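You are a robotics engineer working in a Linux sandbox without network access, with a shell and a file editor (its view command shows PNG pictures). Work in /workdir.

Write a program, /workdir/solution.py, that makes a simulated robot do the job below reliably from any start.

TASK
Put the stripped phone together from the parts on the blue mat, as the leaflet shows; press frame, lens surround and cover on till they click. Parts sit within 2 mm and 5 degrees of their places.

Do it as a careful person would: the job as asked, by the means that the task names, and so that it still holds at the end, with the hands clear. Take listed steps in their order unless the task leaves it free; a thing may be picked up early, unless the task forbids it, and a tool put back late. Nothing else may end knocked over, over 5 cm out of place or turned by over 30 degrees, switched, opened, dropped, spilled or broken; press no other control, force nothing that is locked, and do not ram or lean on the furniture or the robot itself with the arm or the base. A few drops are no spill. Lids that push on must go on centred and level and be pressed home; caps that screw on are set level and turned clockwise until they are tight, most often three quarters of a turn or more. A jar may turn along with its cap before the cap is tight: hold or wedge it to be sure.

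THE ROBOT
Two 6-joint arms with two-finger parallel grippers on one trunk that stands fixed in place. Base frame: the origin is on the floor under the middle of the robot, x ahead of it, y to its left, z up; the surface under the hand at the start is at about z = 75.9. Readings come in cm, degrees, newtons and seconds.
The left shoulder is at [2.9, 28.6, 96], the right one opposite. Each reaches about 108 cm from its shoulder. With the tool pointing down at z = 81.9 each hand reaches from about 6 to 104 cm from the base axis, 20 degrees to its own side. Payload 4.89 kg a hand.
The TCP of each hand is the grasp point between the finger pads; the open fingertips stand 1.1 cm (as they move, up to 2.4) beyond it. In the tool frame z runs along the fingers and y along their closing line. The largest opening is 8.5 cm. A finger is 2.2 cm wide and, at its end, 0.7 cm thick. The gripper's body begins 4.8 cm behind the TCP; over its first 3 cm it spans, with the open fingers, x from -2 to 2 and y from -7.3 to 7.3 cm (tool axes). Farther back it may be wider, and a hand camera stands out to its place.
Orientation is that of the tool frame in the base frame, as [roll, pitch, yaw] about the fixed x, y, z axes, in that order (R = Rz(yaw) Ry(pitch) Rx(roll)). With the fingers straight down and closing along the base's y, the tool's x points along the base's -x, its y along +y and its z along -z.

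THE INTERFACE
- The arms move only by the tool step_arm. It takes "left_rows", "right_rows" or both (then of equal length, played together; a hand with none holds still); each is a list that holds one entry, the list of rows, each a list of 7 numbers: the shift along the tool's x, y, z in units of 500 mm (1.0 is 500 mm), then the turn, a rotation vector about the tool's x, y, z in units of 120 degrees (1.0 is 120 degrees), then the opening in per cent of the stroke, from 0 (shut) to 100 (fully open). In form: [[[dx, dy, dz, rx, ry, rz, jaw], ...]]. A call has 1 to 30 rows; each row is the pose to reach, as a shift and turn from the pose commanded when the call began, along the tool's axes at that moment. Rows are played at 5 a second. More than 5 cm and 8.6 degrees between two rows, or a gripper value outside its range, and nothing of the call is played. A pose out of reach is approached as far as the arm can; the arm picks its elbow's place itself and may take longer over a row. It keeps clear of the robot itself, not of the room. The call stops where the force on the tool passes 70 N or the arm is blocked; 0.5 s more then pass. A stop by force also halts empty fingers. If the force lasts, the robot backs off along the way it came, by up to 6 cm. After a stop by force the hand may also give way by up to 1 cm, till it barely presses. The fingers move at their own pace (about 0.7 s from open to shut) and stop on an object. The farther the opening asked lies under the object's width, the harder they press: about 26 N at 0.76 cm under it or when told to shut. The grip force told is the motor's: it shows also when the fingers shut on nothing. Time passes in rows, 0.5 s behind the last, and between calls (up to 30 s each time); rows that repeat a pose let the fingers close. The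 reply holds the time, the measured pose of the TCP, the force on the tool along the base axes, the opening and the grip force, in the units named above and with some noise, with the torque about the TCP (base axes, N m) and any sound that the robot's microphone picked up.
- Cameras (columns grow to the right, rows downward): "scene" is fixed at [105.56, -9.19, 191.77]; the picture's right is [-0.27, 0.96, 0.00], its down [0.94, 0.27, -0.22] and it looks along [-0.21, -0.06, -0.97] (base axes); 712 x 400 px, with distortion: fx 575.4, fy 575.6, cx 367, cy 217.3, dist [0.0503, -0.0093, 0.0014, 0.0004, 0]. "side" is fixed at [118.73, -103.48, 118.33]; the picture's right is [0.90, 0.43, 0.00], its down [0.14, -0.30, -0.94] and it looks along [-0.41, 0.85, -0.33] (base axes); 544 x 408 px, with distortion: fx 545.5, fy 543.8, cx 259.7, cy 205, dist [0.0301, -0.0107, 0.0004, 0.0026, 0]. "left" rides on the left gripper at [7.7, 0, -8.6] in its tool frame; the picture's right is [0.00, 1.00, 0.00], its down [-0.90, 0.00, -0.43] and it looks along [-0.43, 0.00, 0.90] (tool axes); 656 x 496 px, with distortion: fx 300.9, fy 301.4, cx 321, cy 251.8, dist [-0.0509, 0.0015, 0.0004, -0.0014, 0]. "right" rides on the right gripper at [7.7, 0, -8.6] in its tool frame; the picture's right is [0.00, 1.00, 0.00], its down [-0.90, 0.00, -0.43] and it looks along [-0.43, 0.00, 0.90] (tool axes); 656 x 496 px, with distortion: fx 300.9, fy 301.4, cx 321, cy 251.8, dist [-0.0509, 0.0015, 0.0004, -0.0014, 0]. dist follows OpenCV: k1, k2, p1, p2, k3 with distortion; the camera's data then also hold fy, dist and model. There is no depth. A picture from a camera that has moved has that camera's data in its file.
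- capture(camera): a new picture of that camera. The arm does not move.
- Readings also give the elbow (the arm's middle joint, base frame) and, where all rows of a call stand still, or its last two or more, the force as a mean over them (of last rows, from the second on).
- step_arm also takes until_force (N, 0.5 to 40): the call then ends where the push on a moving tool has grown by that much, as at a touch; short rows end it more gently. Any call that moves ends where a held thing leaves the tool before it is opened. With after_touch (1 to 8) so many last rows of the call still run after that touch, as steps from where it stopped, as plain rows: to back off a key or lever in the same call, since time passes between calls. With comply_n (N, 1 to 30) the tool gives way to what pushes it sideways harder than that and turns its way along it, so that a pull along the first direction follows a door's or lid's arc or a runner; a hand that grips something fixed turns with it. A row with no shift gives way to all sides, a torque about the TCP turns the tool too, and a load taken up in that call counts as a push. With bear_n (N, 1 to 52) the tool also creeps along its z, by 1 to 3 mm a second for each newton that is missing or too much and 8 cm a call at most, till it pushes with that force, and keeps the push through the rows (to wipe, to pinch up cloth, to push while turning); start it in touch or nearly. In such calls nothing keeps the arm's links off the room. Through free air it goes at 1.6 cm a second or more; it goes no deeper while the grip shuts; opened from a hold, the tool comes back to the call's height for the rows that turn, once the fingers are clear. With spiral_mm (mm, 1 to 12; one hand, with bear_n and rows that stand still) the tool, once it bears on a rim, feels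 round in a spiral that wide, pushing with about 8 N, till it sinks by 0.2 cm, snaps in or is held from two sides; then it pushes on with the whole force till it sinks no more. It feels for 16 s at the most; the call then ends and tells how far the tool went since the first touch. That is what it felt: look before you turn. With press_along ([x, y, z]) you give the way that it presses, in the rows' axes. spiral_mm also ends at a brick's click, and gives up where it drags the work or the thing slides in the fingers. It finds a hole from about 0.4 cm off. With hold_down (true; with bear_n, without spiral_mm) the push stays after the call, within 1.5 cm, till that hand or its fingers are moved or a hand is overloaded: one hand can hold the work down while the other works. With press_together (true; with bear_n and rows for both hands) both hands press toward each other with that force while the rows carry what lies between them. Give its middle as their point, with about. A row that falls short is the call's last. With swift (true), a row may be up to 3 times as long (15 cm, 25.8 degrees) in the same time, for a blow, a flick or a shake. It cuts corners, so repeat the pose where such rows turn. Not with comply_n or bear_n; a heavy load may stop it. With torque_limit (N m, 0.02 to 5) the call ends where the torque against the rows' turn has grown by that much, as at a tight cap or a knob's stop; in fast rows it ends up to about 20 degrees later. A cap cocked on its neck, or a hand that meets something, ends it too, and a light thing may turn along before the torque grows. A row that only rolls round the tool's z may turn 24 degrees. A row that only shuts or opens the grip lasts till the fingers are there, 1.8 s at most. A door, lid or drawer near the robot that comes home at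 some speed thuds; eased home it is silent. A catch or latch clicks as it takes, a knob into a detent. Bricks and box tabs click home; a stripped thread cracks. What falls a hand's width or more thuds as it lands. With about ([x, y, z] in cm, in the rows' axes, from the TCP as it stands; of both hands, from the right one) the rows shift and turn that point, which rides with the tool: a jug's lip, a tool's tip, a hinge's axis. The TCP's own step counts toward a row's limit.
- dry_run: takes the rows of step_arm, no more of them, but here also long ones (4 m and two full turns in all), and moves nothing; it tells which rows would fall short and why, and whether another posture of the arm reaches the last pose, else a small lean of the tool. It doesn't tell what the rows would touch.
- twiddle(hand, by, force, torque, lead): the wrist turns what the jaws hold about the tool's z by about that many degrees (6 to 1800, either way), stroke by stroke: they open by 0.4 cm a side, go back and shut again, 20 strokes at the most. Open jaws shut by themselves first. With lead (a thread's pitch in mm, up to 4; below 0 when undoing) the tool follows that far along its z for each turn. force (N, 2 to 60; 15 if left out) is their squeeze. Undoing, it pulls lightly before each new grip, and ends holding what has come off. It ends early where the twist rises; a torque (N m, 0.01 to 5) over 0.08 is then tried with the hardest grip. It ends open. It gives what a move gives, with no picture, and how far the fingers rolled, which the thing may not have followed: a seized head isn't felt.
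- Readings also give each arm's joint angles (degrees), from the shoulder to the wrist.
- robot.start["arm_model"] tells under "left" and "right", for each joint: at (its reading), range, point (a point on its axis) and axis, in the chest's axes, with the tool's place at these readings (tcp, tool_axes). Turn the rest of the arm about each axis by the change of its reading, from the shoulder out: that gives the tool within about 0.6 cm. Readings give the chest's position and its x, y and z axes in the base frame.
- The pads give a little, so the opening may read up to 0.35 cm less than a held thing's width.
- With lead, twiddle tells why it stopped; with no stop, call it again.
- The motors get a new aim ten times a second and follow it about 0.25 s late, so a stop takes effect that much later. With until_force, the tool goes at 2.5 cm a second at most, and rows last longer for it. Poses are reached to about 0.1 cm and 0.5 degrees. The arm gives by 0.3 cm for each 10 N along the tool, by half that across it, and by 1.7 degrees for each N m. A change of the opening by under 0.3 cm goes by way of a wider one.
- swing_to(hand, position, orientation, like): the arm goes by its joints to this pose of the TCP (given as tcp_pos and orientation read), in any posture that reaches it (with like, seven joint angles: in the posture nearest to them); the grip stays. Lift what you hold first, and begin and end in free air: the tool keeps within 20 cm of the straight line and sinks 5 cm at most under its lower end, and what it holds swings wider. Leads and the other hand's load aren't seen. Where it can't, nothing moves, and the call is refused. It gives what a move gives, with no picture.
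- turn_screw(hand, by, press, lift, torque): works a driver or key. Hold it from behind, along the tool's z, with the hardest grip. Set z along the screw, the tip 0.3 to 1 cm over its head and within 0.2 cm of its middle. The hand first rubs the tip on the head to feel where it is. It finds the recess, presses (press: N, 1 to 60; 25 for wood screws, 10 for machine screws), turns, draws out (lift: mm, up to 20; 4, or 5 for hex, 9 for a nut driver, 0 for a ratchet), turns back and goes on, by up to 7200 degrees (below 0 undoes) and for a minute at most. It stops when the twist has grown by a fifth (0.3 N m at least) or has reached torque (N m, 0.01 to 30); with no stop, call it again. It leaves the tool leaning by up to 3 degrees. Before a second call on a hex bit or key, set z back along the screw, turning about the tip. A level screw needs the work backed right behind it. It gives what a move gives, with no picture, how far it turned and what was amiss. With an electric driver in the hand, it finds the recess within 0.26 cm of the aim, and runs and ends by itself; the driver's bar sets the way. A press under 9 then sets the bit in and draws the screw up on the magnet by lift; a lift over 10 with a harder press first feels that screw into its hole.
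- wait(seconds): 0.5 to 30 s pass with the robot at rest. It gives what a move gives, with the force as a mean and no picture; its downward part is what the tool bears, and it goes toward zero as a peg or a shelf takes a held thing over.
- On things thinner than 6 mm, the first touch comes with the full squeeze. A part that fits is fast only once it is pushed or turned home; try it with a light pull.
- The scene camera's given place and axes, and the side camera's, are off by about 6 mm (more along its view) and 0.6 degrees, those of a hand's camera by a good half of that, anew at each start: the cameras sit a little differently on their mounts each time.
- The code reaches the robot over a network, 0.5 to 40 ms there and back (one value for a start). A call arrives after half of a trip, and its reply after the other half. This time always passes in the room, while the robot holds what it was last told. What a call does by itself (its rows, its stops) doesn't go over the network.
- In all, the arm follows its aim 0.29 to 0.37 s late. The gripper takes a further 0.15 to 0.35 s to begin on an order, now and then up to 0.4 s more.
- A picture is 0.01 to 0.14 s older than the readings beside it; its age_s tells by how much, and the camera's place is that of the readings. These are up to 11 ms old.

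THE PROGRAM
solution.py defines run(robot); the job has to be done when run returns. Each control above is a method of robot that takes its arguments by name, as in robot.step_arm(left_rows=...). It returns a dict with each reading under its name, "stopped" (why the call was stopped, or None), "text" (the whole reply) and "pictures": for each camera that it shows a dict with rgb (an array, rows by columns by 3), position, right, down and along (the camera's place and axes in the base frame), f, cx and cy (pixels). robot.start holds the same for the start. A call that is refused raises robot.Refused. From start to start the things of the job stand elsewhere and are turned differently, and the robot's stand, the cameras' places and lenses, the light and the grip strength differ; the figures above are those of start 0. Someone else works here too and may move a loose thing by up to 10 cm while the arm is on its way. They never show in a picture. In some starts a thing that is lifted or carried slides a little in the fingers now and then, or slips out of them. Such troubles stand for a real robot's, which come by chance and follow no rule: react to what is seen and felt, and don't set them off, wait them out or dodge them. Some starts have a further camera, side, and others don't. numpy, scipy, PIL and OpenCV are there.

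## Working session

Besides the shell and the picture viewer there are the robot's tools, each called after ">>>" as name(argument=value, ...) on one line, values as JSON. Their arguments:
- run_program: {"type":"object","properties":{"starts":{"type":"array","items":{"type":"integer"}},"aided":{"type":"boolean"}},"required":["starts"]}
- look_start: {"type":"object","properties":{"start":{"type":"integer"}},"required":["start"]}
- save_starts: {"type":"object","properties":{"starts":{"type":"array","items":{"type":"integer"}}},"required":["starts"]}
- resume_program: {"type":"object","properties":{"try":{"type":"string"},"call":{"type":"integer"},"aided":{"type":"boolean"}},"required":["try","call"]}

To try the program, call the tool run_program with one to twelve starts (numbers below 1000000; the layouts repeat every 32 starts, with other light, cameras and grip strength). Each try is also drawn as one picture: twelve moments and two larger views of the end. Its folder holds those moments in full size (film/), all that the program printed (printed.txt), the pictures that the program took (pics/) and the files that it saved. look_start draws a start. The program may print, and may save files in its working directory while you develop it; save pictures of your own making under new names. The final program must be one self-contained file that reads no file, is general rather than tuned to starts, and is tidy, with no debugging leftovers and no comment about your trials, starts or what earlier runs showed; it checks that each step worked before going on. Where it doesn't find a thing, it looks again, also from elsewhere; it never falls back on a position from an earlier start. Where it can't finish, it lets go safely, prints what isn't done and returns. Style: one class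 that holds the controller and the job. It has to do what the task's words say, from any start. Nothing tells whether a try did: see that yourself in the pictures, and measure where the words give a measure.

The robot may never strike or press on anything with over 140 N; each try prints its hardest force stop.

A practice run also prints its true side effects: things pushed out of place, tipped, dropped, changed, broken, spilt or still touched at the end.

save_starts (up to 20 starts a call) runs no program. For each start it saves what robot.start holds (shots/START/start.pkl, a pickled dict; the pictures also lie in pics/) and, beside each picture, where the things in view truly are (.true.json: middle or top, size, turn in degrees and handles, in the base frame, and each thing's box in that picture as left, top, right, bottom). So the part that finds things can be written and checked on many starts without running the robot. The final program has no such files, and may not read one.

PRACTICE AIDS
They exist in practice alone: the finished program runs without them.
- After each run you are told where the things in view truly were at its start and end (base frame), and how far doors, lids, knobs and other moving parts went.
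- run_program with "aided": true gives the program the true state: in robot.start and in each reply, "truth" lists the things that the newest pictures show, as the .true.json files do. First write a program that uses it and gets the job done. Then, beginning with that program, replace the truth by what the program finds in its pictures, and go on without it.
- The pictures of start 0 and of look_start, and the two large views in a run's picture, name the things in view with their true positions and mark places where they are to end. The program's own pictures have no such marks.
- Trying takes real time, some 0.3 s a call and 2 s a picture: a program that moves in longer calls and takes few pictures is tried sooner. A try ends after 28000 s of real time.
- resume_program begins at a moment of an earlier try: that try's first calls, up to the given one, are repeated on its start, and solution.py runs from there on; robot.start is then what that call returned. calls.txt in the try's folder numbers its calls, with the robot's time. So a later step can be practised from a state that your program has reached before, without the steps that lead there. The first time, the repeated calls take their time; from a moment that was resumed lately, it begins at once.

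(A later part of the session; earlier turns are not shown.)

```bash
cd /workdir; sed -n 1,420p dev/job.py
```

```text
"""Rebuilds the stripped phone on the blue mat with the left arm and its camera.

Lengths are in cm, angles in degrees, poses are 4 x 4 matrices in the base frame. In the frame of a
part, x points to the top end of the phone, y to its left, and the origin is the middle of its underside.
"""
from collections import namedtuple
from functools import lru_cache

import cv2
import numpy as np
from scipy import fft
from scipy.optimize import least_squares
from scipy.spatial.transform import Rotation

# A rounded rectangle at height z on a part: a flat "mark", the rim of a "hole" or the outline of a "body".
Shape = namedtuple("Shape", "kind x y half_x half_y radius z colour", defaults=(None,))
# base: the part that carries it; seat: its place there; rim: how high above the seat its pocket begins;
# tips: how high above its underside the fingertips grip; turns: how many ways round it looks the same;
# presses: the spots (x, y, z) where it is pushed home; clicks: whether it snaps in;
# shine: by what factor it may look brighter or darker, as it catches the light; hollow: how deep, from below.
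Part = namedtuple("Part", "name shapes base seat rim tips turns presses clicks shine hollow",
                  defaults=(None, None, 0.3, 0.0, 1, (), False, 1.2, 0.0))
View = namedtuple("View", "rgb gain lens camera tool opening")

BLUE, SHADE, BLACK, DARK = (52, 122, 192), (30, 80, 140), (35, 36, 42), (62, 65, 74)
GREY, SILVER, GOLD, CREAM = (140, 148, 158), (195, 203, 210), (205, 180, 105), (190, 198, 165)

CHASSIS = Part("chassis", (
    Shape("mark", 0, 0, 7.96, 3.56, 0.8, 0.3, GREY),
    Shape("mark", -0.85, 0, 4.1, 2.8, 0.2, 0, DARK),
    Shape("mark", -0.85, -1.5, 3.52, 0.565, 0.15, 0, CREAM),
    Shape("mark", -0.85, 1.5, 3.52, 0.565, 0.15, 0, CREAM),
    Shape("mark", 5.7, -0.8, 1.3, 1.7, 0.2, 0, (200, 130, 70)),
    Shape("mark", 4.86, 2.0, 0.4, 0.4, 0.4, 0, BLACK),
    Shape("mark", 6.61, 2.0, 0.5, 0.5, 0.5, 0, BLACK),
    Shape("mark", -6.05, -2.69, 0.4, 0.4, 0.4, 0, DARK),
    Shape("mark", -6.5, 2.3, 0.8, 0.8, 0.2, 0, (85, 88, 98))))
BOARD = Part("logic board", (
    Shape("body", 0, 0, 2.0, 3.335, 0.6, 0.2, (35, 85, 130)),
    Shape("mark", 0, 2.0, 1.9, 1.01, 0.3, 0.22, BLACK),
    Shape("hole", -0.87, 2.0, 0.64, 0.64, 0.03, 0.22, SHADE),
    Shape("hole", 0.88, 2.0, 0.745, 0.745, 0.03, 0.22, SHADE),
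    Shape("mark", 0.54, -2.05, 0.95, 0.845, 0.03, 0.29, SILVER),
    Shape("mark", 0.09, -0.15, 1.3, 0.845, 0.03, 0.29, SILVER),
    Shape("mark", -1.57, -1.9, 0.2, 0.69, 0.03, 0.29, CREAM)),
    CHASSIS, (5.745, 0, 0), presses=((0, -0.15, 0.325),))
SMALL_CAMERA = Part("small camera", (
    Shape("body", 0, 0, 0.595, 0.595, 0.1, 0.32, BLACK),),
    BOARD, (-0.87, 2.0, 0), turns=4, presses=((-0.1, 0, 0.435),))
LARGE_CAMERA = Part("large camera", (
    Shape("body", 0, 0, 0.705, 0.705, 0.12, 0.34, (115, 125, 130)),
    Shape("mark", 0, 0, 0.555, 0.555, 0.555, 0.365, BLACK)),
    BOARD, (0.88, 2.0, 0), turns=4, presses=((0.15, 0, 0.42),), shine=2.0)
SOCKET = Part("socket board", (
    Shape("body", 0, 0, 1.145, 1.41, 0.15, 0.2, (45, 110, 70)),
    Shape("mark", -0.79, 0.4, 0.34, 0.41, 0.03, 0.355, SILVER),
    Shape("mark", 0.8, -0.1, 0.195, 0.9, 0.03, 0.33, SILVER),
    Shape("mark", -0.71, -0.8, 0.19, 0.19, 0.03, 0.32, GOLD)),
    CHASSIS, (-6.6, -0.375, 0), presses=((0, 0, 0.425),))
MOTOR = Part("vibration motor", (
    Shape("body", 0, 0, 0.62, 0.62, 0.2, 0.37, GOLD),),
    CHASSIS, (-6.05, -2.69, 0), turns=4, presses=((0, 0, 0.385),), shine=1.6)
SPEAKER = Part("loudspeaker", (
    Shape("body", 0, 0, 1.145, 1.02, 0.1, 0.37, DARK),
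    Shape("mark", 0.3, 0, 0.605, 0.75, 0.03, 0.39, SILVER)),
    CHASSIS, (-6.6, 2.32, 0), tips=0.03, presses=((0, 0, 0.415),))
BATTERY = Part("battery", (
    Shape("body", 0, 0, 4.28, 2.935, 0.2, 0.39, (48, 50, 58)),
    Shape("mark", 3.98, 0, 0.3, 2.92, 0.03, 0.395, (215, 185, 55))),
    CHASSIS, (-0.85, 0, 0), tips=-0.04, presses=((0, 0, 0.43),))
FRAME = Part("inner frame", (
    Shape("body", 0, 0, 8.2, 3.8, 1.0, 0.62, (55, 75, 115)),
    Shape("mark", 0, 0, 8.03, 3.63, 0.85, 0.625, (115, 155, 210)),
    Shape("hole", -1.0, 0, 4.595, 3.63, 0.03, 0.625, SHADE),
    Shape("hole", 5.745, 2.0, 1.735, 1.085, 0.05, 0.625, SHADE),
    Shape("mark", 5.2, -1.0, 0.8, 1.3, 0.2, 0.635, DARK),
    Shape("mark", -7.0, -1.98, 0.355, 0.61, 0.05, 0.635, (185, 205, 230))),
    CHASSIS, (0, 0, -0.07), rim=0.4, tips=0.05, presses=((5.2, -0.5, 0.66), (-6.7, 0, 0.66)), clicks=True, hollow=0.5)
SURROUND = Part("lens surround", (
    Shape("body", 0, 0, 1.95, 1.3, 0.6, 0.38, (105, 115, 135)),
    Shape("mark", 0, 0, 1.75, 1.1, 0.45, 0.4, (25, 26, 30)),
    Shape("mark", 0.84, 0, 0.735, 0.735, 0.735, 0.435, (95, 125, 170)),
    Shape("mark", 0.84, 0, 0.5, 0.5, 0.5, 0.435, DARK),
    Shape("mark", -0.105, -0.645, 0.17, 0.17, 0.17, 0.4, SILVER)),
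    FRAME, (5.745, 2.0, 0.52), rim=0.1, tips=0.06, presses=((0, 0, 0.47),), clicks=True)
COVER = Part("cover", (
    Shape("body", 0, 0, 8.12, 3.72, 1.0, 0.11, (40, 135, 125)),
    Shape("hole", 5.75, 2.0, 1.99, 1.335, 0.6, 0.11, SHADE)),
    FRAME, (0, 0, 0.62), rim=0.3, tips=-0.16, presses=((0, 0, 0.17), (-6, 0, 0.17), (5.5, -1.5, 0.17)), clicks=True)
LEAFLET = (BOARD, SMALL_CAMERA, LARGE_CAMERA, SOCKET, MOTOR, SPEAKER, BATTERY, FRAME, SURROUND, COVER)

# Heights against the floor of the chassis: the mat, and the pads on it that hold the parts.
MAT_LEVEL, PAD_LEVEL = -1.62, -0.82
MAT = Shape("body", 0, 0, 12.5, 30.0, 0, MAT_LEVEL)
# How far from the middle of the mat the hand may turn round with room to spare.
VIEW_HALF = 24.8
# As blocks: the fixture with its stops and the floor of the chassis; the ribs; the bars that carry the frame.
FIXTURE = Shape("body", 0, 0, 9.3, 4.7, 0, -0.24)
SOLID = (FIXTURE, Shape("body", 0, 0, 9.3, 1.8, 0, -0.01), Shape("body", 0, 0, 8.2, 3.8, 0, 0),
         *(Shape("body", x, y, 0.65, 0.42, 0, 0.16) for x in (-6.1, 6.1) for y in (-4.2, 4.2)))
RIBS = tuple(Shape("body", x, y, half_x, half_y, 0, 0.3) for x, y, half_x, half_y in (
    (5.7, 0, 2.25, 3.56), (-6.55, 0, 1.4, 3.56), (0, 3.28, 7.9, 0.3), (0, -3.28, 7.9, 0.3)))
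BARS = tuple(Shape("body", x, 0, 0.4, 4.4, 0, 0) for x in (-5.6, 5.6))
# The part of the bench that is searched for the chassis: its middle at the height of the fixture, and its half size.
WORK_CENTRE, WORK_REACH = (72.0, 15.0, 78.1), (25, 30)

STROKE = 8.5
FINGER_HALF, FINGER_THICK, FINGER_GAP = 1.1, 0.75, 0.4
# A finger is thicker from some way above its tip.
KNUCKLE_HEIGHT, KNUCKLE_THICK = 0.8, 1.7
# The arm's stiffness in N per cm, and the force in N of a light touch.
STIFFNESS, TOUCH = 22.0, 2.5
# How far from its due height a part may be felt and still be in.
FLUSH = 0.095
SIDES = (0, 90, 180, 270)
DOWN = np.diag([-1.0, 1.0, -1.0, 1.0])
# How far a fit may take a pose: x, y, z, and the turns about them.
FIXED = (3e-3, 3e-3, 1e-3, 1e-3, 1e-3, 0.05)
SLIDING = (1.0, 1.0, 1e-3, 1e-3, 1e-3, 10.0)
NUDGED = (0.02, 0.02, 1e-3, 1e-3, 1e-3, 1.0)
LEVEL = (1.0, 1.0, 1.0, 1e-3, 1e-3, 10.0)
FREE = (1.0, 1.0, 1.0, 10.0, 10.0, 10.0)


class PhoneRebuild:
    """The arm's controller, the vision and the job."""

    def __init__(self, robot):
        self.robot = robot
        self.reading = robot.start
        self.bias = np.zeros(3)
        self.bias_samples = []
        self.aim = self.tool()
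        self.opening = STROKE
        self.mount = self.shift(7.68, 0, -8.58) @ self.turn(y=-25.47) @ self.turn(z=90)
        self.mount_fix = np.eye(4)
        self.mat = None
        self.poses = {}
        self.pads = []
        self.overview = []
        self.earlier = None
        self.done = []
        self.held = self.hold = None
        self.failed_grasps, self.shoved = [], []
        self.catches = 0
        self.disturbed = False

    # ---- geometry

    @staticmethod
    def shift(x=0.0, y=0.0, z=0.0):
        pose = np.eye(4)
        pose[:3, 3] = x, y, z
        return pose

    @staticmethod
    def turn(x=0.0, y=0.0, z=0.0):
        pose = np.eye(4)
        pose[:3, :3] = Rotation.from_rotvec([x, y, z], degrees=True).as_matrix()
        return pose

    @classmethod
    def motion(cls, step):
        return cls.shift(*step[:3]) @ cls.turn(*step[3:])

    @staticmethod
    def offset(pose, goal):
        """Shift and rotation vector from pose to goal, along the axes of pose."""
        change = np.linalg.inv(pose) @ goal
        return np.r_[change[:3, 3], Rotation.from_matrix(change[:3, :3]).as_rotvec(degrees=True)]

    @staticmethod
    def apply(pose, points):
        return np.asarray(points, float) @ pose[:3, :3].T + pose[:3, 3]

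    @staticmethod
    def yaw(pose):
        return np.degrees(np.arctan2(pose[1, 0] - pose[0, 1], pose[0, 0] + pose[1, 1]))

    @staticmethod
    def tilt(pose):
        return np.degrees(np.arccos(min(1.0, abs(pose[2, 2]))))

    @classmethod
    def levelled(cls, pose, z=None):
        return cls.shift(pose[0, 3], pose[1, 3], pose[2, 3] if z is None else z) @ cls.turn(z=cls.yaw(pose))

    @staticmethod
    def fingertip(opening):
        """How far the fingertips stand beyond the TCP."""
        return float(np.sqrt(5.5 ** 2 - (opening / 2 - 0.66) ** 2) - 3.075)

    # ---- the arm

    def tool(self):
        pose = self.shift(*(np.array(self.reading["left_tcp_pos"]) + self.bias))
        pose[:3, :3] = Rotation.from_euler("xyz", self.reading["left_orientation"], degrees=True).as_matrix()
        return pose

    def width(self):
        return self.reading["left_grip_width"]

    def force(self):
        return self.reading.get("left_mean force", self.reading["left_force"])

    def push(self):
        """The upward force on the tool."""
        return self.force()[2]

    def posture(self, pose):
        """For a pose of the tool: the arm's spare reach, its heading, its last joint, and the height of its wrist."""
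        model = self.robot.start["arm_model"]["left"]
        points, axes = np.array(model["point"]), np.array(model["axis"])
        aside = abs((points[5] - points[0]) @ axes[1])
        links = sum(np.linalg.norm(np.cross(points[b] - points[a], axes[1])) for a, b in ((1, 3), (3, 4)))
        wrist_link = abs((points[6] - points[5]) @ axes[5])
        hand = abs((np.array(model["tcp"]) - points[5]) @ axes[6])
        shoulder = points[0] + self.robot.start["chest position"]
        wrist = self.apply(pose, (0, 0, -hand)) - shoulder
        heading = np.arctan2(wrist[1], wrist[0]) + np.arcsin(min(1.0, aside / np.hypot(*wrist[:2])))
        ahead = np.array([np.cos(heading), np.sin(heading), 0.0])
        link = np.cross((ahead[1], -ahead[0], 0.0), pose[:3, 2])
        wrist -= wrist_link * link / np.linalg.norm(link)
        roll = np.arctan2(-link @ pose[:3, 1], -link @ pose[:3, 0])
        return links - np.hypot(wrist @ ahead, wrist[2]), np.degrees(heading), np.degrees(roll), (shoulder + wrist)[2]

    def allowed(self, pose):
        """Whether the arm reaches a pose, with wrist and camera clear of what stands on and beside the mat."""
        slack, _, roll, wrist = self.posture(pose)
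        camera = self.apply(np.linalg.inv(self.mat) @ pose, self.mount[:3, 3])
        return (slack > 0.8 and abs(roll) < 171 and wrist > self.mat[2, 3] + 7.2
                and abs(camera[1]) < MAT.half_y + 1 and camera[2] > 4)

    def twist(self, pose):
        """The turn of the tool about its axis, counted within the range of the last joint, and its lean."""
        near = sum(self.posture(pose)[1:3])
        twist = (self.yaw(pose @ DOWN) - near + 180) % 360 - 180 + near
        return twist, Rotation.from_matrix((pose @ DOWN @ self.turn(z=-twist))[:3, :3]).as_rotvec(degrees=True)

    def line(self, start, goal, step):
        (twist0, lean0), (twist1, lean1) = self.twist(start), self.twist(goal)
        travel = goal[:3, 3] - start[:3, 3]
        angle = abs(twist1 - twist0) + np.linalg.norm(lean1 - lean0)
        count = max(1, int(np.ceil(max(np.linalg.norm(travel) / step, angle / 7.5))))
        return [self.shift(*(start[:3, 3] + share * travel)) @ self.turn(*(lean0 + share * (lean1 - lean0)))
                @ self.turn(z=twist0 + share * (twist1 - twist0)) @ DOWN
                for share in np.arange(1, count + 1) / count]

    def go(self, *goals, opening=None, step=3.0, rest=1):
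        """Moves through the goals in straight lines. Tells whether the arm got through unhindered."""
        if opening is not None:
            self.opening = float(np.clip(opening, 0, STROKE))
        path = [self.aim]
        for goal in goals:
            path += self.line(path[-1], goal, step)
        path = path[1:] + [path[-1]] * rest
        for first in range(0, len(path), 30):
            chunk = path[first:first + 30]
            rows = [[*(self.offset(self.aim, pose) / (50, 50, 50, 120, 120, 120)).tolist(),
                     100 * self.opening / STROKE] for pose in chunk]
            self.reading = self.robot.step_arm(left_rows=[rows])
            self.aim = chunk[-1]
            if not self.attend():
                self.aim = self.tool()
                return False
        return True

    def listen(self, reply):
        heard = " ".join(line for line in reply["text"].splitlines() if "heard" in line)
        self.catches += heard.count("snap") + heard.count("click") - heard.count("pop")

    def attend(self):
        """Notes the sounds of a move and the loss of a held part. Tells whether all went as planned."""
        self.listen(self.reading)
        if self.held and self.reading["left_finger_force"] < 2:
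            self.poses[self.held.name] = self.resting(self.held, self.tool() @ self.hold)
            self.held = None
            return False
        short = "out of reach" in self.reading["text"] and np.abs(self.offset(self.aim, self.tool())[:3]).max() > 0.25
        return not self.reading["stopped"] and not short

    def grip(self, opening):
        return self.go(opening=opening, rest=3)

    @staticmethod
    def fingers(width, gap=0.0):
        """The lower corners of the fingers, about the middle between their tips, with z up along them."""
        return np.array([(x, sign * (width / 2 + y), z) for x in (-FINGER_HALF, 0, FINGER_HALF) for sign in (-1, 1)
                         for y, z in ((0.1, 0), (gap + FINGER_THICK, 0), (gap + KNUCKLE_THICK, KNUCKLE_HEIGHT))])

    def travel(self, goal, opening=None):
        """Goes to the goal over all that stands on the mat. A part is carried slowly, and low lest it fall far."""
        step, room, floor = (2.0, 0.45, PAD_LEVEL + 0.3) if self.held else (3.0, 1.2, 0.5)
        points = (0, 0, self.fingertip(self.width() if self.held else 1.3)) - self.fingers(self.width())
        if self.held:
            points = np.vstack([points, self.apply(self.hold, self.footprint(self.held))])
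        route, heights = [self.aim] + self.line(self.aim, goal, 0.9 * step), []
        for pose in route:
            lowest = self.apply(pose, points)
            ground = np.maximum(self.ground(lowest, self.held, 2.5), self.mat[2, 3] + floor)
            heights.append(pose[2, 3] + max(0.0, (ground + room - lowest[:, 2]).max()))
        heights = np.minimum(np.maximum.accumulate(heights), np.maximum.accumulate(heights[::-1])[::-1])
        route = [self.shift(z=height - pose[2, 3]) @ pose for height, pose in zip(heights, route)]
        if opening is not None and heights[0] > self.aim[2, 3] + 0.1 and not self.go(route[0], rest=0):
            return False
        return self.go(*route, goal, opening=opening, step=step, rest=2)

    def settle(self, goal, across, along, tries=16):
        """The joints stick and slip, so the goal is approached anew till the reading is near enough."""
        trim = np.zeros(3)
        for attempt in range(tries):
            target = self.shift(*trim) @ goal
            if not self.go(*([self.shift(z=0.3) @ target] if attempt else []), target, step=0.4, rest=2):
                return False
            error = goal[:3, 3] - self.tool()[:3, 3]
            if self.push() > TOUCH / 2:
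                error[2] = 0
            ease = 1 + max(0, attempt - 7) / 4
            if np.abs(error[:2]).max() < across * ease and abs(error[2]) < along * ease:
                break
            trim += 0.35 * error
        return True

    def feel(self, lowest, force):
        """Sinks in small steps till it meets about that force, at most to the lowest height. Tells if it met it."""
        while self.push() < 0.65 * force and self.aim[2, 3] > lowest + 0.01:
            step = min(0.06 + (force - self.push()) / STIFFNESS, self.aim[2, 3] - lowest)
            if not self.go(self.shift(z=-step) @ self.aim, step=0.4, rest=3):
                break
        return self.push() >= 0.65 * force

    def tip_height(self):
        return self.tool()[2, 3] - self.fingertip(self.width())

    def ease_off(self):
        force = self.push()
        if force > TOUCH / 2:
            self.go(self.shift(z=force / STIFFNESS + 0.15) @ self.aim, step=0.05 + force / 100, rest=0)

    # ---- pictures

    def view_of(self, picture, on_hand):
        camera = self.shift(*picture["position"])
        left, _, right = np.linalg.svd(np.column_stack([picture[axis] for axis in ("right", "down", "along")]))
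        camera[:3, :3] = left @ right
        lens = (picture["f"], picture.get("fy", picture["f"]), picture["cx"], picture["cy"],
                *picture.get("dist", np.zeros(5)))
        tool = camera @ np.linalg.inv(self.mount) if on_hand else None
        rgb = np.asarray(picture["rgb"], np.float32)
        return View(rgb, self.exposure(rgb), lens, camera, tool, self.width())

    def look(self):
        reply = self.robot.capture(camera="left")
        self.listen(reply)
        view = self.view_of(reply["pictures"]["left"], True)
        self.bias_samples.append(view.tool[:3, 3] - self.reading["left_tcp_pos"])
        bias = np.median(self.bias_samples[-7:], axis=0)
        self.aim = self.shift(*(bias - self.bias)) @ self.aim
        self.bias = bias
        return view

    def leanings(self, point, twist, most):
        """Poses at a point, from upright to leaning back towards the arm, which then reaches farther."""
        heading = np.radians(self.posture(self.shift(*point) @ DOWN)[1])
        return [self.shift(*point) @ self.turn(lean * np.sin(heading), -lean * np.cos(heading)) @ self.turn(z=twist)
                for lean in range(0, most, 3)]

    def viewpoint(self, target, twist, distance):
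        """A pose that shows a point ahead of the fingers, leaning only as far as the arm's reach demands."""
        poses = [pose @ self.shift(2, 0, max(distance, 5.5 + 3.2 * np.tan(np.radians(self.tilt(pose))))) @ DOWN
                 for pose in self.leanings(target, twist, 60)]
        return next(filter(self.allowed, poses), None)

    def eye(self, view):
        return view.camera if view.tool is None else view.camera @ self.mount_fix

    def project(self, view, points):
        eye = self.eye(view)
        local = (points - eye[:3, 3]) @ eye[:3, :3]
        depth = np.maximum(local[..., 2], 1e-3)
        x, y = np.clip(local[..., 0] / depth, -2, 2), np.clip(local[..., 1] / depth, -2, 2)
        fx, fy, cx, cy, k1, k2, p1, p2, k3 = view.lens
        r2 = x * x + y * y
        gain = 1 + r2 * (k1 + r2 * (k2 + r2 * k3))
        return np.stack([fx * (x * gain + 2 * p1 * x * y + p2 * (r2 + 2 * x * x)) + cx,
                         fy * (y * gain + p1 * (r2 + 2 * y * y) + 2 * p2 * x * y) + cy], axis=-1)

    def visible(self, view, points):
        """Which points lie in the picture and not behind the gripper."""
        pixels = self.project(view, points)
        seen = ((pixels > 4) & (pixels < np.array(view.rgb.shape[1::-1]) - 5)).all(axis=-1)
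        if view.tool is None:
            return seen
        to_tool = np.linalg.inv(view.tool)
        eye = self.apply(to_tool, self.eye(view)[:3, 3])
        ray = self.apply(to_tool, points) - eye
        for plane in (FINGER_HALF, 0.0, -FINGER_HALF):
            share = (plane - eye[0]) / np.minimum(ray[..., 0], -1e-6)
            aside = np.abs(eye[1] + share * ray[..., 1]) - view.opening / 2
            height = self.fingertip(view.opening) - eye[2] - share * ray[..., 2]
            outside = FINGER_THICK + 0.1 + np.interp(height, (0.7, 0.9, 2.5, 3.5), (0, 0.8, 1.2, 6))
            finger = (height > -0.08) & (aside > -0.06) & (aside < outside)
            seen &= ~((share < 1.02) & (finger | (height > 4.4)))
        return seen

    # ---- finding parts

    @staticmethod
    @lru_cache
    def outline(part):
        """Points along the edges of a part: place, outward normal, and index of the shape."""
        spacing = np.clip(part.shapes[0].half_x / 14, 0.06, 0.2)
        rows = []
        for index, shape in enumerate(part.shapes):
            half = np.array([shape.half_x, shape.half_y])
            if shape.radius >= half.max():
                normals = [(np.cos(angle), np.sin(angle)) for angle in np.arange(20) * np.pi / 10]
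                spots = [half * normal for normal in normals]
            else:
                spots, normals = [], []
```

```bash
cd /workdir; sed -n 420,800p dev/job.py
```

```text
                spots, normals = [], []
                for normal in np.array([(1, 0), (0, 1), (-1, 0), (0, -1)]):
                    side = np.abs(normal[::-1])
                    length = half @ side - max(shape.radius, 0.08)
                    for along in np.linspace(-length, length, max(2, int(2 * length / spacing))):
                        spots.append(half * normal + along * side)
                        normals.append(normal)
            rows += [(shape.x + x, shape.y + y, shape.z, *normal, 0, index) for (x, y), normal in zip(spots, normals)]
        rows = np.array(rows)
        return rows[:, :3], rows[:, 3:6], rows[:, 6].astype(int)

    def contour(self, part, pose, view):
        """The edge points of a part that this view may show: a body's near sides have a lower edge too."""
        points, normals, index = self.outline(part)
        sight = self.apply(np.linalg.inv(pose), self.eye(view)[:3, 3]) - points
        facing = (sight * normals).sum(axis=1) / np.abs(sight[:, 2])
        kind = np.array([shape.kind for shape in part.shapes])[index]
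        near, seated = (kind == "body") & (facing > 0.15), self.in_place(part, pose)
        keep = ~((kind == "hole") & (facing < -0.15)) & ~(near & seated)
        for other in LEAFLET:
            if other.name in self.done and self.covers(other, part):
                place, body = self.seat_in(other, part), other.shapes[0]
                keep &= (np.abs(points[:, :2] - place[:2]) > (body.half_x + 0.1, body.half_y + 0.1)).any(axis=1)
        lower = np.r_[np.zeros(keep.sum(), bool), np.ones((keep & near).sum(), bool)]
        points = np.vstack([points[keep], points[keep & near] * (1, 1, 0)])
        normals = np.vstack([normals[keep], normals[keep & near]])
        seen = self.visible(view, self.apply(pose, points))
        return points[seen], normals[seen], (seen & ~lower).sum()

    @staticmethod
    def covers(other, part):
        return part in (other.base, other.base.base)

    @staticmethod
    def seat_in(other, part):
        return np.add(other.seat, 0 if other.base is part else other.base.seat)

    def edges(self, view, pose, points, normals, reach):
        """Searches the picture across each edge point. Gives pixel, direction and whether an edge is there."""
        pixels = self.project(view, self.apply(pose, points))
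        along = self.project(view, self.apply(pose, points + 0.01 * np.cross((0, 0, 1), normals))) - pixels
        along /= np.linalg.norm(along, axis=1, keepdims=True) + 1e-9
        across = along[:, ::-1] * (1, -1)
        steps = np.arange(-reach - 1, reach + 1.01, 0.25)
        grid = (pixels[:, None, None] + steps[:, None, None] * across[:, None, None]
                + np.array([-1.0, 0, 1])[:, None] * along[:, None, None]).astype(np.float32)
        samples = cv2.remap(view.rgb, grid.reshape(len(pixels), -1, 2), None, cv2.INTER_CUBIC)
        profile = samples.reshape(len(pixels), len(steps), 3, 3).mean(axis=2)
        slope = np.linalg.norm(profile[:, 6:] - profile[:, :-6], axis=2)
        before, here, after, steps = slope[:, :-2], slope[:, 1:-1], slope[:, 2:], steps[4:-4]
        worth = np.sqrt(here) * np.exp(-0.5 * (steps / reach) ** 2) * ((here >= before) & (here > after))
        pick = np.arange(len(pixels)), worth.argmax(axis=1)
        bend = np.minimum(before[pick] - 2 * here[pick] + after[pick], -1e-6)
        distance = steps[pick[1]] + 0.125 * (before[pick] - after[pick]) / bend
        found = (worth[pick] > 0) & (here[pick] > 7)
        return pixels + np.where(found, distance, 0)[:, None] * across, across, found

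    def misfit(self, sightings, pose):
        return np.concatenate([((self.project(view, self.apply(pose, points)) - pixels) * across).sum(axis=1)
                               for view, points, pixels, across in sightings])

    def fit(self, part, start, views, spread, reaches=(4, 2.5, 1.5, 1.5)):
        """Fits a part's pose to the edges in the views. Gives it and the share of its edges that are met."""
        pose, state, share = start, np.zeros(6), 0.0
        stiffness = np.array(spread) ** -2.0
        for reach in reaches:
            sightings, total = [], 0
            for view in views:
                points, normals, count = self.contour(part, pose, view)
                if len(points):
                    pixels, across, found = self.edges(view, pose, points, normals, reach)
                    sightings.append((view, points[found], pixels[found], across[found]))
                    total += count
            if sum(len(sighting[1]) for sighting in sightings) < 10:
                return pose, 0.0
            for tolerance in reach * np.array([1, 0.5, 0.3, 0.25]):
                error = self.misfit(sightings, pose)
                slopes = np.array([(self.misfit(sightings, start @ self.motion(state + 1e-3 * unit)) - error) / 1e-3
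                                   for unit in np.eye(6)])
                weighted = slopes / (1 + (error / tolerance) ** 2) ** 2
                state -= np.linalg.solve(weighted @ slopes.T + np.diag(stiffness), weighted @ error + stiffness * state)
                pose = start @ self.motion(state)
            share = (np.abs(self.misfit(sightings, pose)) < 0.7).sum() / max(total, 10)
        return pose, share

    def fit_widely(self, part, rough, views, spread):
        """The best of the fits from several starts round a rough pose: a parallel edge can hold one back."""
        return max((self.fit(part, rough @ self.shift(x, y), views, spread, (6, 4, 2.5, 1.5, 1.5))
                    for x in (0, -0.2, 0.2) for y in (0, -0.2, 0.2)), key=lambda fit: fit[1])

    @classmethod
    def paint(cls, part, spots, blur):
        """The colours of a part at spots of its top, and how much of each spot belongs to it."""
        colours, mask = 0, cls.outside(part.shapes[0], spots) < -blur
        for shape in part.shapes:
            cover = np.clip(0.5 - cls.outside(shape, spots) / blur, 0, 1)
            colours += cover * (np.multiply.outer(shape.colour, np.ones_like(cover)) - colours)
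            if shape.kind == "hole":
                mask = mask * (1 - cover)
        return colours, mask

    @classmethod
    @lru_cache(400)
    def drawing(cls, part, yaw, scale, size):
        """A part from above, in layers: the doubled directions of its edges, its colours and its mask."""
        spin = cls.turn(z=yaw)
        spots = (np.moveaxis(np.mgrid[-size:size + 1, -size:size + 1], 0, -1) * scale) @ spin[:2, :2]
        colours, mask = cls.paint(part, spots, scale)
        mask = mask / mask.sum()
        points, normals, _ = cls.outline(part)
        cells = np.rint(cls.apply(spin, points)[:, :2] / scale).astype(int) + size
        doubled = 2 * (np.arctan2(normals[:, 1], normals[:, 0]) + np.radians(yaw))
        edges = np.zeros(mask.shape, complex)
        np.add.at(edges, tuple(cells.T), np.exp(1j * doubled) / len(points))
        return np.float32([edges.real, edges.imag, *(colours * mask), mask, (colours ** 2).sum(axis=0) * mask])

    @staticmethod
    def outside(shape, spots):
        """How far spots lie outside a shape, seen from above."""
        x = np.abs(spots[..., 0] - shape.x) - shape.half_x + shape.radius
        y = np.abs(spots[..., 1] - shape.y) - shape.half_y + shape.radius
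        return np.hypot(np.maximum(x, 0), np.maximum(y, 0)) + np.minimum(np.maximum(x, y), 0) - shape.radius

    def search(self, part, view, plane, reach, swing=180):
        """Looks for a part that lies on a plane, near its origin. Gives the best (score, pose) pairs."""
        body = part.shapes[0]
        radius = np.hypot(body.half_x, body.half_y)
        pixel = np.linalg.norm((self.eye(view) - plane)[:3, 3]) / view.lens[0]
        scale = round(max(np.clip(radius / 20, 0.07, 0.28), pixel), 2)
        size = int(radius / scale) + 2
        half = np.ceil(np.broadcast_to(reach, 2) / scale).astype(int) + size
        cells = np.moveaxis(np.mgrid[-half[0]:half[0] + 1, -half[1]:half[1] + 1], 0, -1) * scale
        surface = self.apply(plane, np.dstack([cells, np.full(cells.shape[:2], body.z)]))
        image = cv2.remap(cv2.GaussianBlur(view.rgb, (0, 0), 0.4 * scale / pixel),
                          self.project(view, surface).astype(np.float32), None, cv2.INTER_LINEAR) * view.gain
        seen = np.float32(self.visible(view, surface))
        dx, dy = (cv2.Sobel(image, cv2.CV_32F, *order) / 8 for order in ((0, 1), (1, 0)))
        xx, yy, xy = ((a * b).sum(axis=2) for a, b in ((dx, dx), (dy, dy), (dx, dy)))
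        layers = np.array([(xx - yy) / (xx + yy + 150), 2 * xy / (xx + yy + 150), *np.moveaxis(image, 2, 0),
                           (image ** 2).sum(axis=2), np.ones_like(seen)]) * seen
        padded = [fft.next_fast_len(length, True) for length in seen.shape]
        spectra = fft.rfft2(layers, padded)
        cells = cells[size:-size, size:-size]
        best, best_yaw = np.full(cells.shape[:2], -1.0), np.zeros(cells.shape[:2])
        pitch = int(np.clip(np.degrees(2 * scale / radius), 4, 10))
        count = int(min(swing, 180 / part.turns) / pitch + 0.5)
        for yaw in range(-count * pitch, count * pitch + 1, pitch):
            kernels = fft.rfft2(self.drawing(part, yaw, scale, size), padded).conj()
            terms = spectra * kernels
            sums = fft.irfft2([terms[:2].sum(axis=0), spectra[6] * kernels[5], terms[2:5].sum(axis=0), *terms[5:]],
                              padded)
            lines, shown, *products = sums[:, :best.shape[0], :best.shape[1]]
            score = lines / np.maximum(shown, 0.7) * self.kinship(part, *(products / np.maximum(shown, 0.05)))
            score[shown < 0.4] = -1
            best_yaw[score > best] = yaw
            best = np.maximum(best, score)
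        found = []
        for _ in range(6):
            cell = np.unravel_index(best.argmax(), best.shape)
            if best[cell] > 0.12:
                found.append((float(best[cell]), plane @ self.shift(*cells[cell]) @ self.turn(z=best_yaw[cell])))
            best[np.linalg.norm(cells - cells[cell], axis=2) < body.half_y] = -1
        return found

    @staticmethod
    def kinship(part, shared, seen, known):
        """From the mean products of the colours seen and those known of a part to a figure between 0 and 1."""
        gain = np.clip(shared / np.maximum(known, 1), 1 / part.shine, part.shine)
        return 1 / (1 + np.maximum(seen - 2 * gain * shared + gain ** 2 * known, 0) / 110 ** 2)

    def likeness(self, part, pose, views):
        """How well the colours seen at a pose match those of a part."""
        spots = self.footprint(part, 13) * 0.9 + (0, 0, part.shapes[0].z)
        colours, mask = self.paint(part, spots, 0.05)
        points, figures = self.apply(pose, spots), []
        for view in views:
            shown = self.visible(view, points) & (mask > 0.5)
            if shown.sum() > 10:
                pixels = self.project(view, points[shown])[None].astype(np.float32)
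                seen, known = cv2.remap(view.rgb, pixels, None, cv2.INTER_LINEAR)[0] * view.gain, colours.T[shown]
                products = np.mean([seen * known, seen ** 2, known ** 2], axis=1).sum(axis=1)
                figures.append(self.kinship(part, *products))
        return float(np.mean(figures)) if figures else 0.0

    @staticmethod
    def exposure(rgb):
        """The gain that gives the mat its usual brightness."""
        red, green, blue = rgb[::4, ::4].reshape(-1, 3).T
        mat = (blue > 1.25 * green) & (green > 1.5 * red) & (blue > 70)
        if mat.sum() < 100:
            return 1.0
        return float(np.clip((BLUE[1] + BLUE[2]) / np.percentile((green + blue)[mat], 60), 0.6, 1.8))

    # ---- what stands on the mat

    def loose(self):
        return [part for part in LEAFLET if part.name not in self.done]

    def seat(self, part):
        return self.poses[part.base.name] @ self.shift(*part.seat)

    def in_place(self, part, pose):
        if part.base is None or part.base.name not in self.poses:
            return False
        error = self.offset(self.seat(part), pose)
        return np.hypot(*error[:2]) < 0.18 and abs(error[2]) < 0.15 and np.linalg.norm(error[3:]) < 4.5

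    def upright(self, part, pose):
        """Of the ways round in which a part looks the same, the one nearest to the phone's."""
        pitch = 360 / part.turns
        return pose @ self.turn(z=pitch * np.round(self.yaw(np.linalg.inv(pose) @ self.mat) / pitch))

    @staticmethod
    def footprint(part, count=5):
        body, shares = part.shapes[0], np.linspace(-1, 1, count)
        return np.array([(x * body.half_x, y * body.half_y, 0) for x in shares for y in shares])

    @staticmethod
    def thickness(part):
        return max(shape.z for shape in part.shapes)

    def ground(self, points, but, margin=0.0):
        """The height of the highest thing within a margin of each point, leaving one part out."""
        blocks = [(shape, self.mat) for shape in SOLID + RIBS] + self.pads
        blocks += [(part.shapes[0]._replace(z=self.thickness(part)), self.poses[part.name])
                   for part in LEAFLET if part is not but and part.name in self.poses]
        return self.highest(blocks, points, margin)

    def highest(self, blocks, points, margin=0.0):
        heights = np.full(np.shape(points)[:-1], self.mat[2, 3] + MAT_LEVEL)
        for shape, pose in blocks:
            local = self.apply(np.linalg.inv(pose), points)
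            local[..., 2] = shape.z
            top = np.where(self.outside(shape, local) < margin, self.apply(pose, local)[..., 2], -np.inf)
            heights = np.maximum(heights, top)
        return heights

    def resting(self, part, pose):
        """Roughly where a part comes to lie if it is let go at a pose."""
        return self.levelled(pose, float(self.ground(self.apply(pose, self.footprint(part) * 0.7), part).mean()))

    def on_phone(self, pose, margin=0.0):
        return self.outside(FIXTURE, self.offset(self.mat, pose)) < margin

    def near_seat(self, part, pose):
        error = self.offset(self.seat(part), pose)
        return np.hypot(*error[:2]) < 0.5 + part.shapes[0].half_y / 4 and abs(error[5]) < 10

    # ---- setting up

    def find_chassis(self):
        home = self.aim
        for x, y in ((0, 0), (0, 15), (-10, -10), (10, 0)):
            self.go(self.shift(x, y) @ home, step=4)
            scene = self.view_of(self.robot.capture(camera="scene")["pictures"]["scene"], False)
            for view in (self.look(), scene):
                found = self.search(CHASSIS, view, self.shift(*WORK_CENTRE), WORK_REACH)
                if found and found[0][0] > 0.33 and self.calibrate(found[0][1]):
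                    return True
        return False

    def calibrate(self, pose):
        """Learns how the camera sits on the hand, from views round the chassis and a touch of its floor."""
        self.mat, sightings = pose, []
        self.travel(pose @ self.shift(0, 0, 14) @ DOWN)
        for x, y, z, yaw in ((0, 0, 14, 0), (1, 2, 7, 40), (1, 3, 4.5, 90), (5, 0, 4.5, 0), (0, -3, 4.5, -90),
                             (-1, 0, 4, 0)):
            self.go(pose @ self.shift(x, y, z) @ self.turn(z=yaw) @ DOWN)
            view = self.look()
            found = self.search(CHASSIS, view, pose, 5, 12)
            seen, share = self.fit_widely(CHASSIS, found[0][1] if found else pose, [view], FREE)
            if share < 0.7:
                return False
            sightings.append((view, seen))
            pose = self.levelled(seen)
        pose = self.reconcile(sightings, pose)
        floor = pose @ self.shift(CHASSIS.shapes[1].x, 0, self.fingertip(0)) @ DOWN
        self.go(self.shift(z=1.2) @ floor, opening=0, rest=4)
        if not self.feel(floor[2, 3] - 1.5, 4):
            return False
        rise = self.tip_height() - pose[2, 3]
        self.mount_fix = self.shift(*(rise * view.camera[2, :3])) @ self.mount_fix
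        self.poses[CHASSIS.name] = self.mat = self.shift(z=rise) @ pose
        return True

    def reconcile(self, sightings, rough):
        """Corrects the camera's mount so that all views show the chassis at one level pose, and gives that pose."""
        outlines = [self.contour(CHASSIS, seen, view)[0] for view, seen in sightings]
        pixels = [self.project(view, self.apply(seen, points)) for (view, seen), points in zip(sightings, outlines)]

        def unpack(state):
            self.mount_fix = self.motion(state[:6])
            return rough @ self.shift(*state[6:9]) @ self.turn(z=state[9])

        def errors(state):
            pose = unpack(state)
            misses = [self.project(view, self.apply(pose, points)) - shown
                      for (view, _), points, shown in zip(sightings, outlines, pixels)]
            return np.r_[np.vstack(misses).ravel(), 10 * state[:3]]

        return unpack(least_squares(errors, np.zeros(10)).x)

    def survey(self):
        """Finds the loose parts in views of the whole mat, the large ones first."""
        targets = [self.mat @ self.shift(0, y, PAD_LEVEL) for y in (17, 0, -17)]
        self.overview, places = [], {}
        for target in targets:
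            tool = self.viewpoint(target[:3, 3], self.yaw(self.mat), 15)
            if tool is not None:
                self.travel(tool, opening=STROKE)
            self.overview.append(self.look())
        for part in sorted(self.loose(), key=lambda part: -part.shapes[0].half_y):
            found = [(score * (1 if self.outside(MAT, self.offset(self.mat, pose)) < 0 else 0.6), pose)
                     for view, target in zip(self.overview, targets)
                     for score, pose in self.search(part, view, target, 15)]
            for score, pose in sorted(found, key=lambda pair: -pair[0]):
                if score > 0.28 and not self.on_phone(pose) and all(
                        self.outside(other.shapes[0], self.offset(place, pose)) > 0 for other, place in places.items()):
                    places[part] = self.poses[part.name] = self.upright(part, pose)
                    break
        self.pads = self.pads or [(pad, pose) for part, pose in places.items() for pad in self.pads_of(part)]

    @staticmethod
    def pads_of(part):
        halves = np.array([part.shapes[0].half_x, part.shapes[0].half_y])
        return BARS if part is FRAME else [Shape("body", 0, 0, *(halves - np.clip(halves / 4, 0.2, 0.5)), 0, 0)]

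    # ---- finding a part again

    def candidates(self, part, view, guess, reach):
        """Poses near the guess at which a view may show the part, level or else leaning on something."""
        heights = self.mat[2, 3] - guess[2, 3] + np.array([MAT_LEVEL, PAD_LEVEL, -0.2, 0.4])
        found = [pair for z in heights for pair in self.search(part, view, self.shift(z=z) @ guess, reach)[:3]]
        large = part.shapes[0].half_y > 2
        if max((score for score, _ in found), default=0) < (0.9 if large and self.hold is not None else 0.55):
            swing = 32 if large else 180
            for z in heights[1:]:
                for lean in (-24, -12, 12, 24):
                    for turn in (self.turn(x=lean), self.turn(y=lean)):
                        found += self.search(part, view, self.shift(z=z - 0.3) @ guess @ turn, reach, swing)[:1]
        found = [(score - self.doubt(part, pose, guess), pose) for score, pose in found
                 if score > 0.22 and (self.on_phone(guess, 2.5) or not self.on_phone(pose))]
        found.sort(key=lambda pair: -pair[0])
        return [self.upright(part, pose) for score, pose in found[:8] if score > found[0][0] - 0.3]

    def doubt(self, part, pose, guess):
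        """What speaks against a pose: its distance from the guess, and that nothing known would bear it there."""
        underside = self.apply(pose, self.footprint(part, 25) * 0.96)
        sunk = (self.ground(underside, part) - underside[:, 2]).max()
        misfit = max(-sunk, 0, 0 if self.on_phone(pose) else sunk - part.hollow)
        return 0.02 * np.hypot(*self.offset(guess, pose)[:2]) + min(misfit, 0.25)

    def merit(self, part, pose, views, spread):
        """Fits a part to the views. Gives how well its edges and colours are met, and the pose."""
        pose, share = self.fit(part, pose, views, spread)
        return share * self.likeness(part, pose, views), pose

    def tilted(self, part, rough, views):
        """Fits a part with all freedom. That alone gains some merit, which is taken off."""
        merit, pose = self.merit(part, rough, views, FREE)
        return merit - (0.1 if self.tilt(pose) > 1 + 5 / part.shapes[0].half_x else 0.25), pose

    def refine(self, part, rough, views):
        """Fits a part from a rough pose in the ways that it may lie: tilted, level, or flat on mat or pad."""
        merit, free = self.tilted(part, self.fit(part, rough, views, FREE, (8, 5, 3))[0], views)
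        level_merit, level = self.merit(part, self.levelled(free), views, LEVEL)
        floors = self.mat[2, 3] + np.array([MAT_LEVEL, PAD_LEVEL])
        return [(merit, free), (level_merit - (0.1 if np.abs(floors - level[2, 3]).min() < 0.12 else 0.03), level),
                *(self.merit(part, self.levelled(free, z), views, SLIDING)
                  for z in floors if abs(z - free[2, 3]) < 0.6)]

    def rock(self, part, fit, views):
        """Betters a poor fit by nudging it and tipping it about its sides, whose two edges are easily mixed up."""
        body = part.shapes[0]
        hinges = [self.turn(z=side) @ self.shift(body.half_y if side % 180 else body.half_x) for side in SIDES]
        moves = [hinge @ self.turn(y=angle) @ np.linalg.inv(hinge) for hinge in hinges for angle in (-9, -4, 4, 9)]
        moves += [self.shift(*(length * way)) for way in np.eye(3) for length in (-0.4, 0.4)]
        while fit[0] < 0.78:
            better = max((self.tilted(part, fit[1] @ move, views) for move in moves), key=lambda fit: fit[0])
            if better[0] < fit[0] + 0.02:
                break
```

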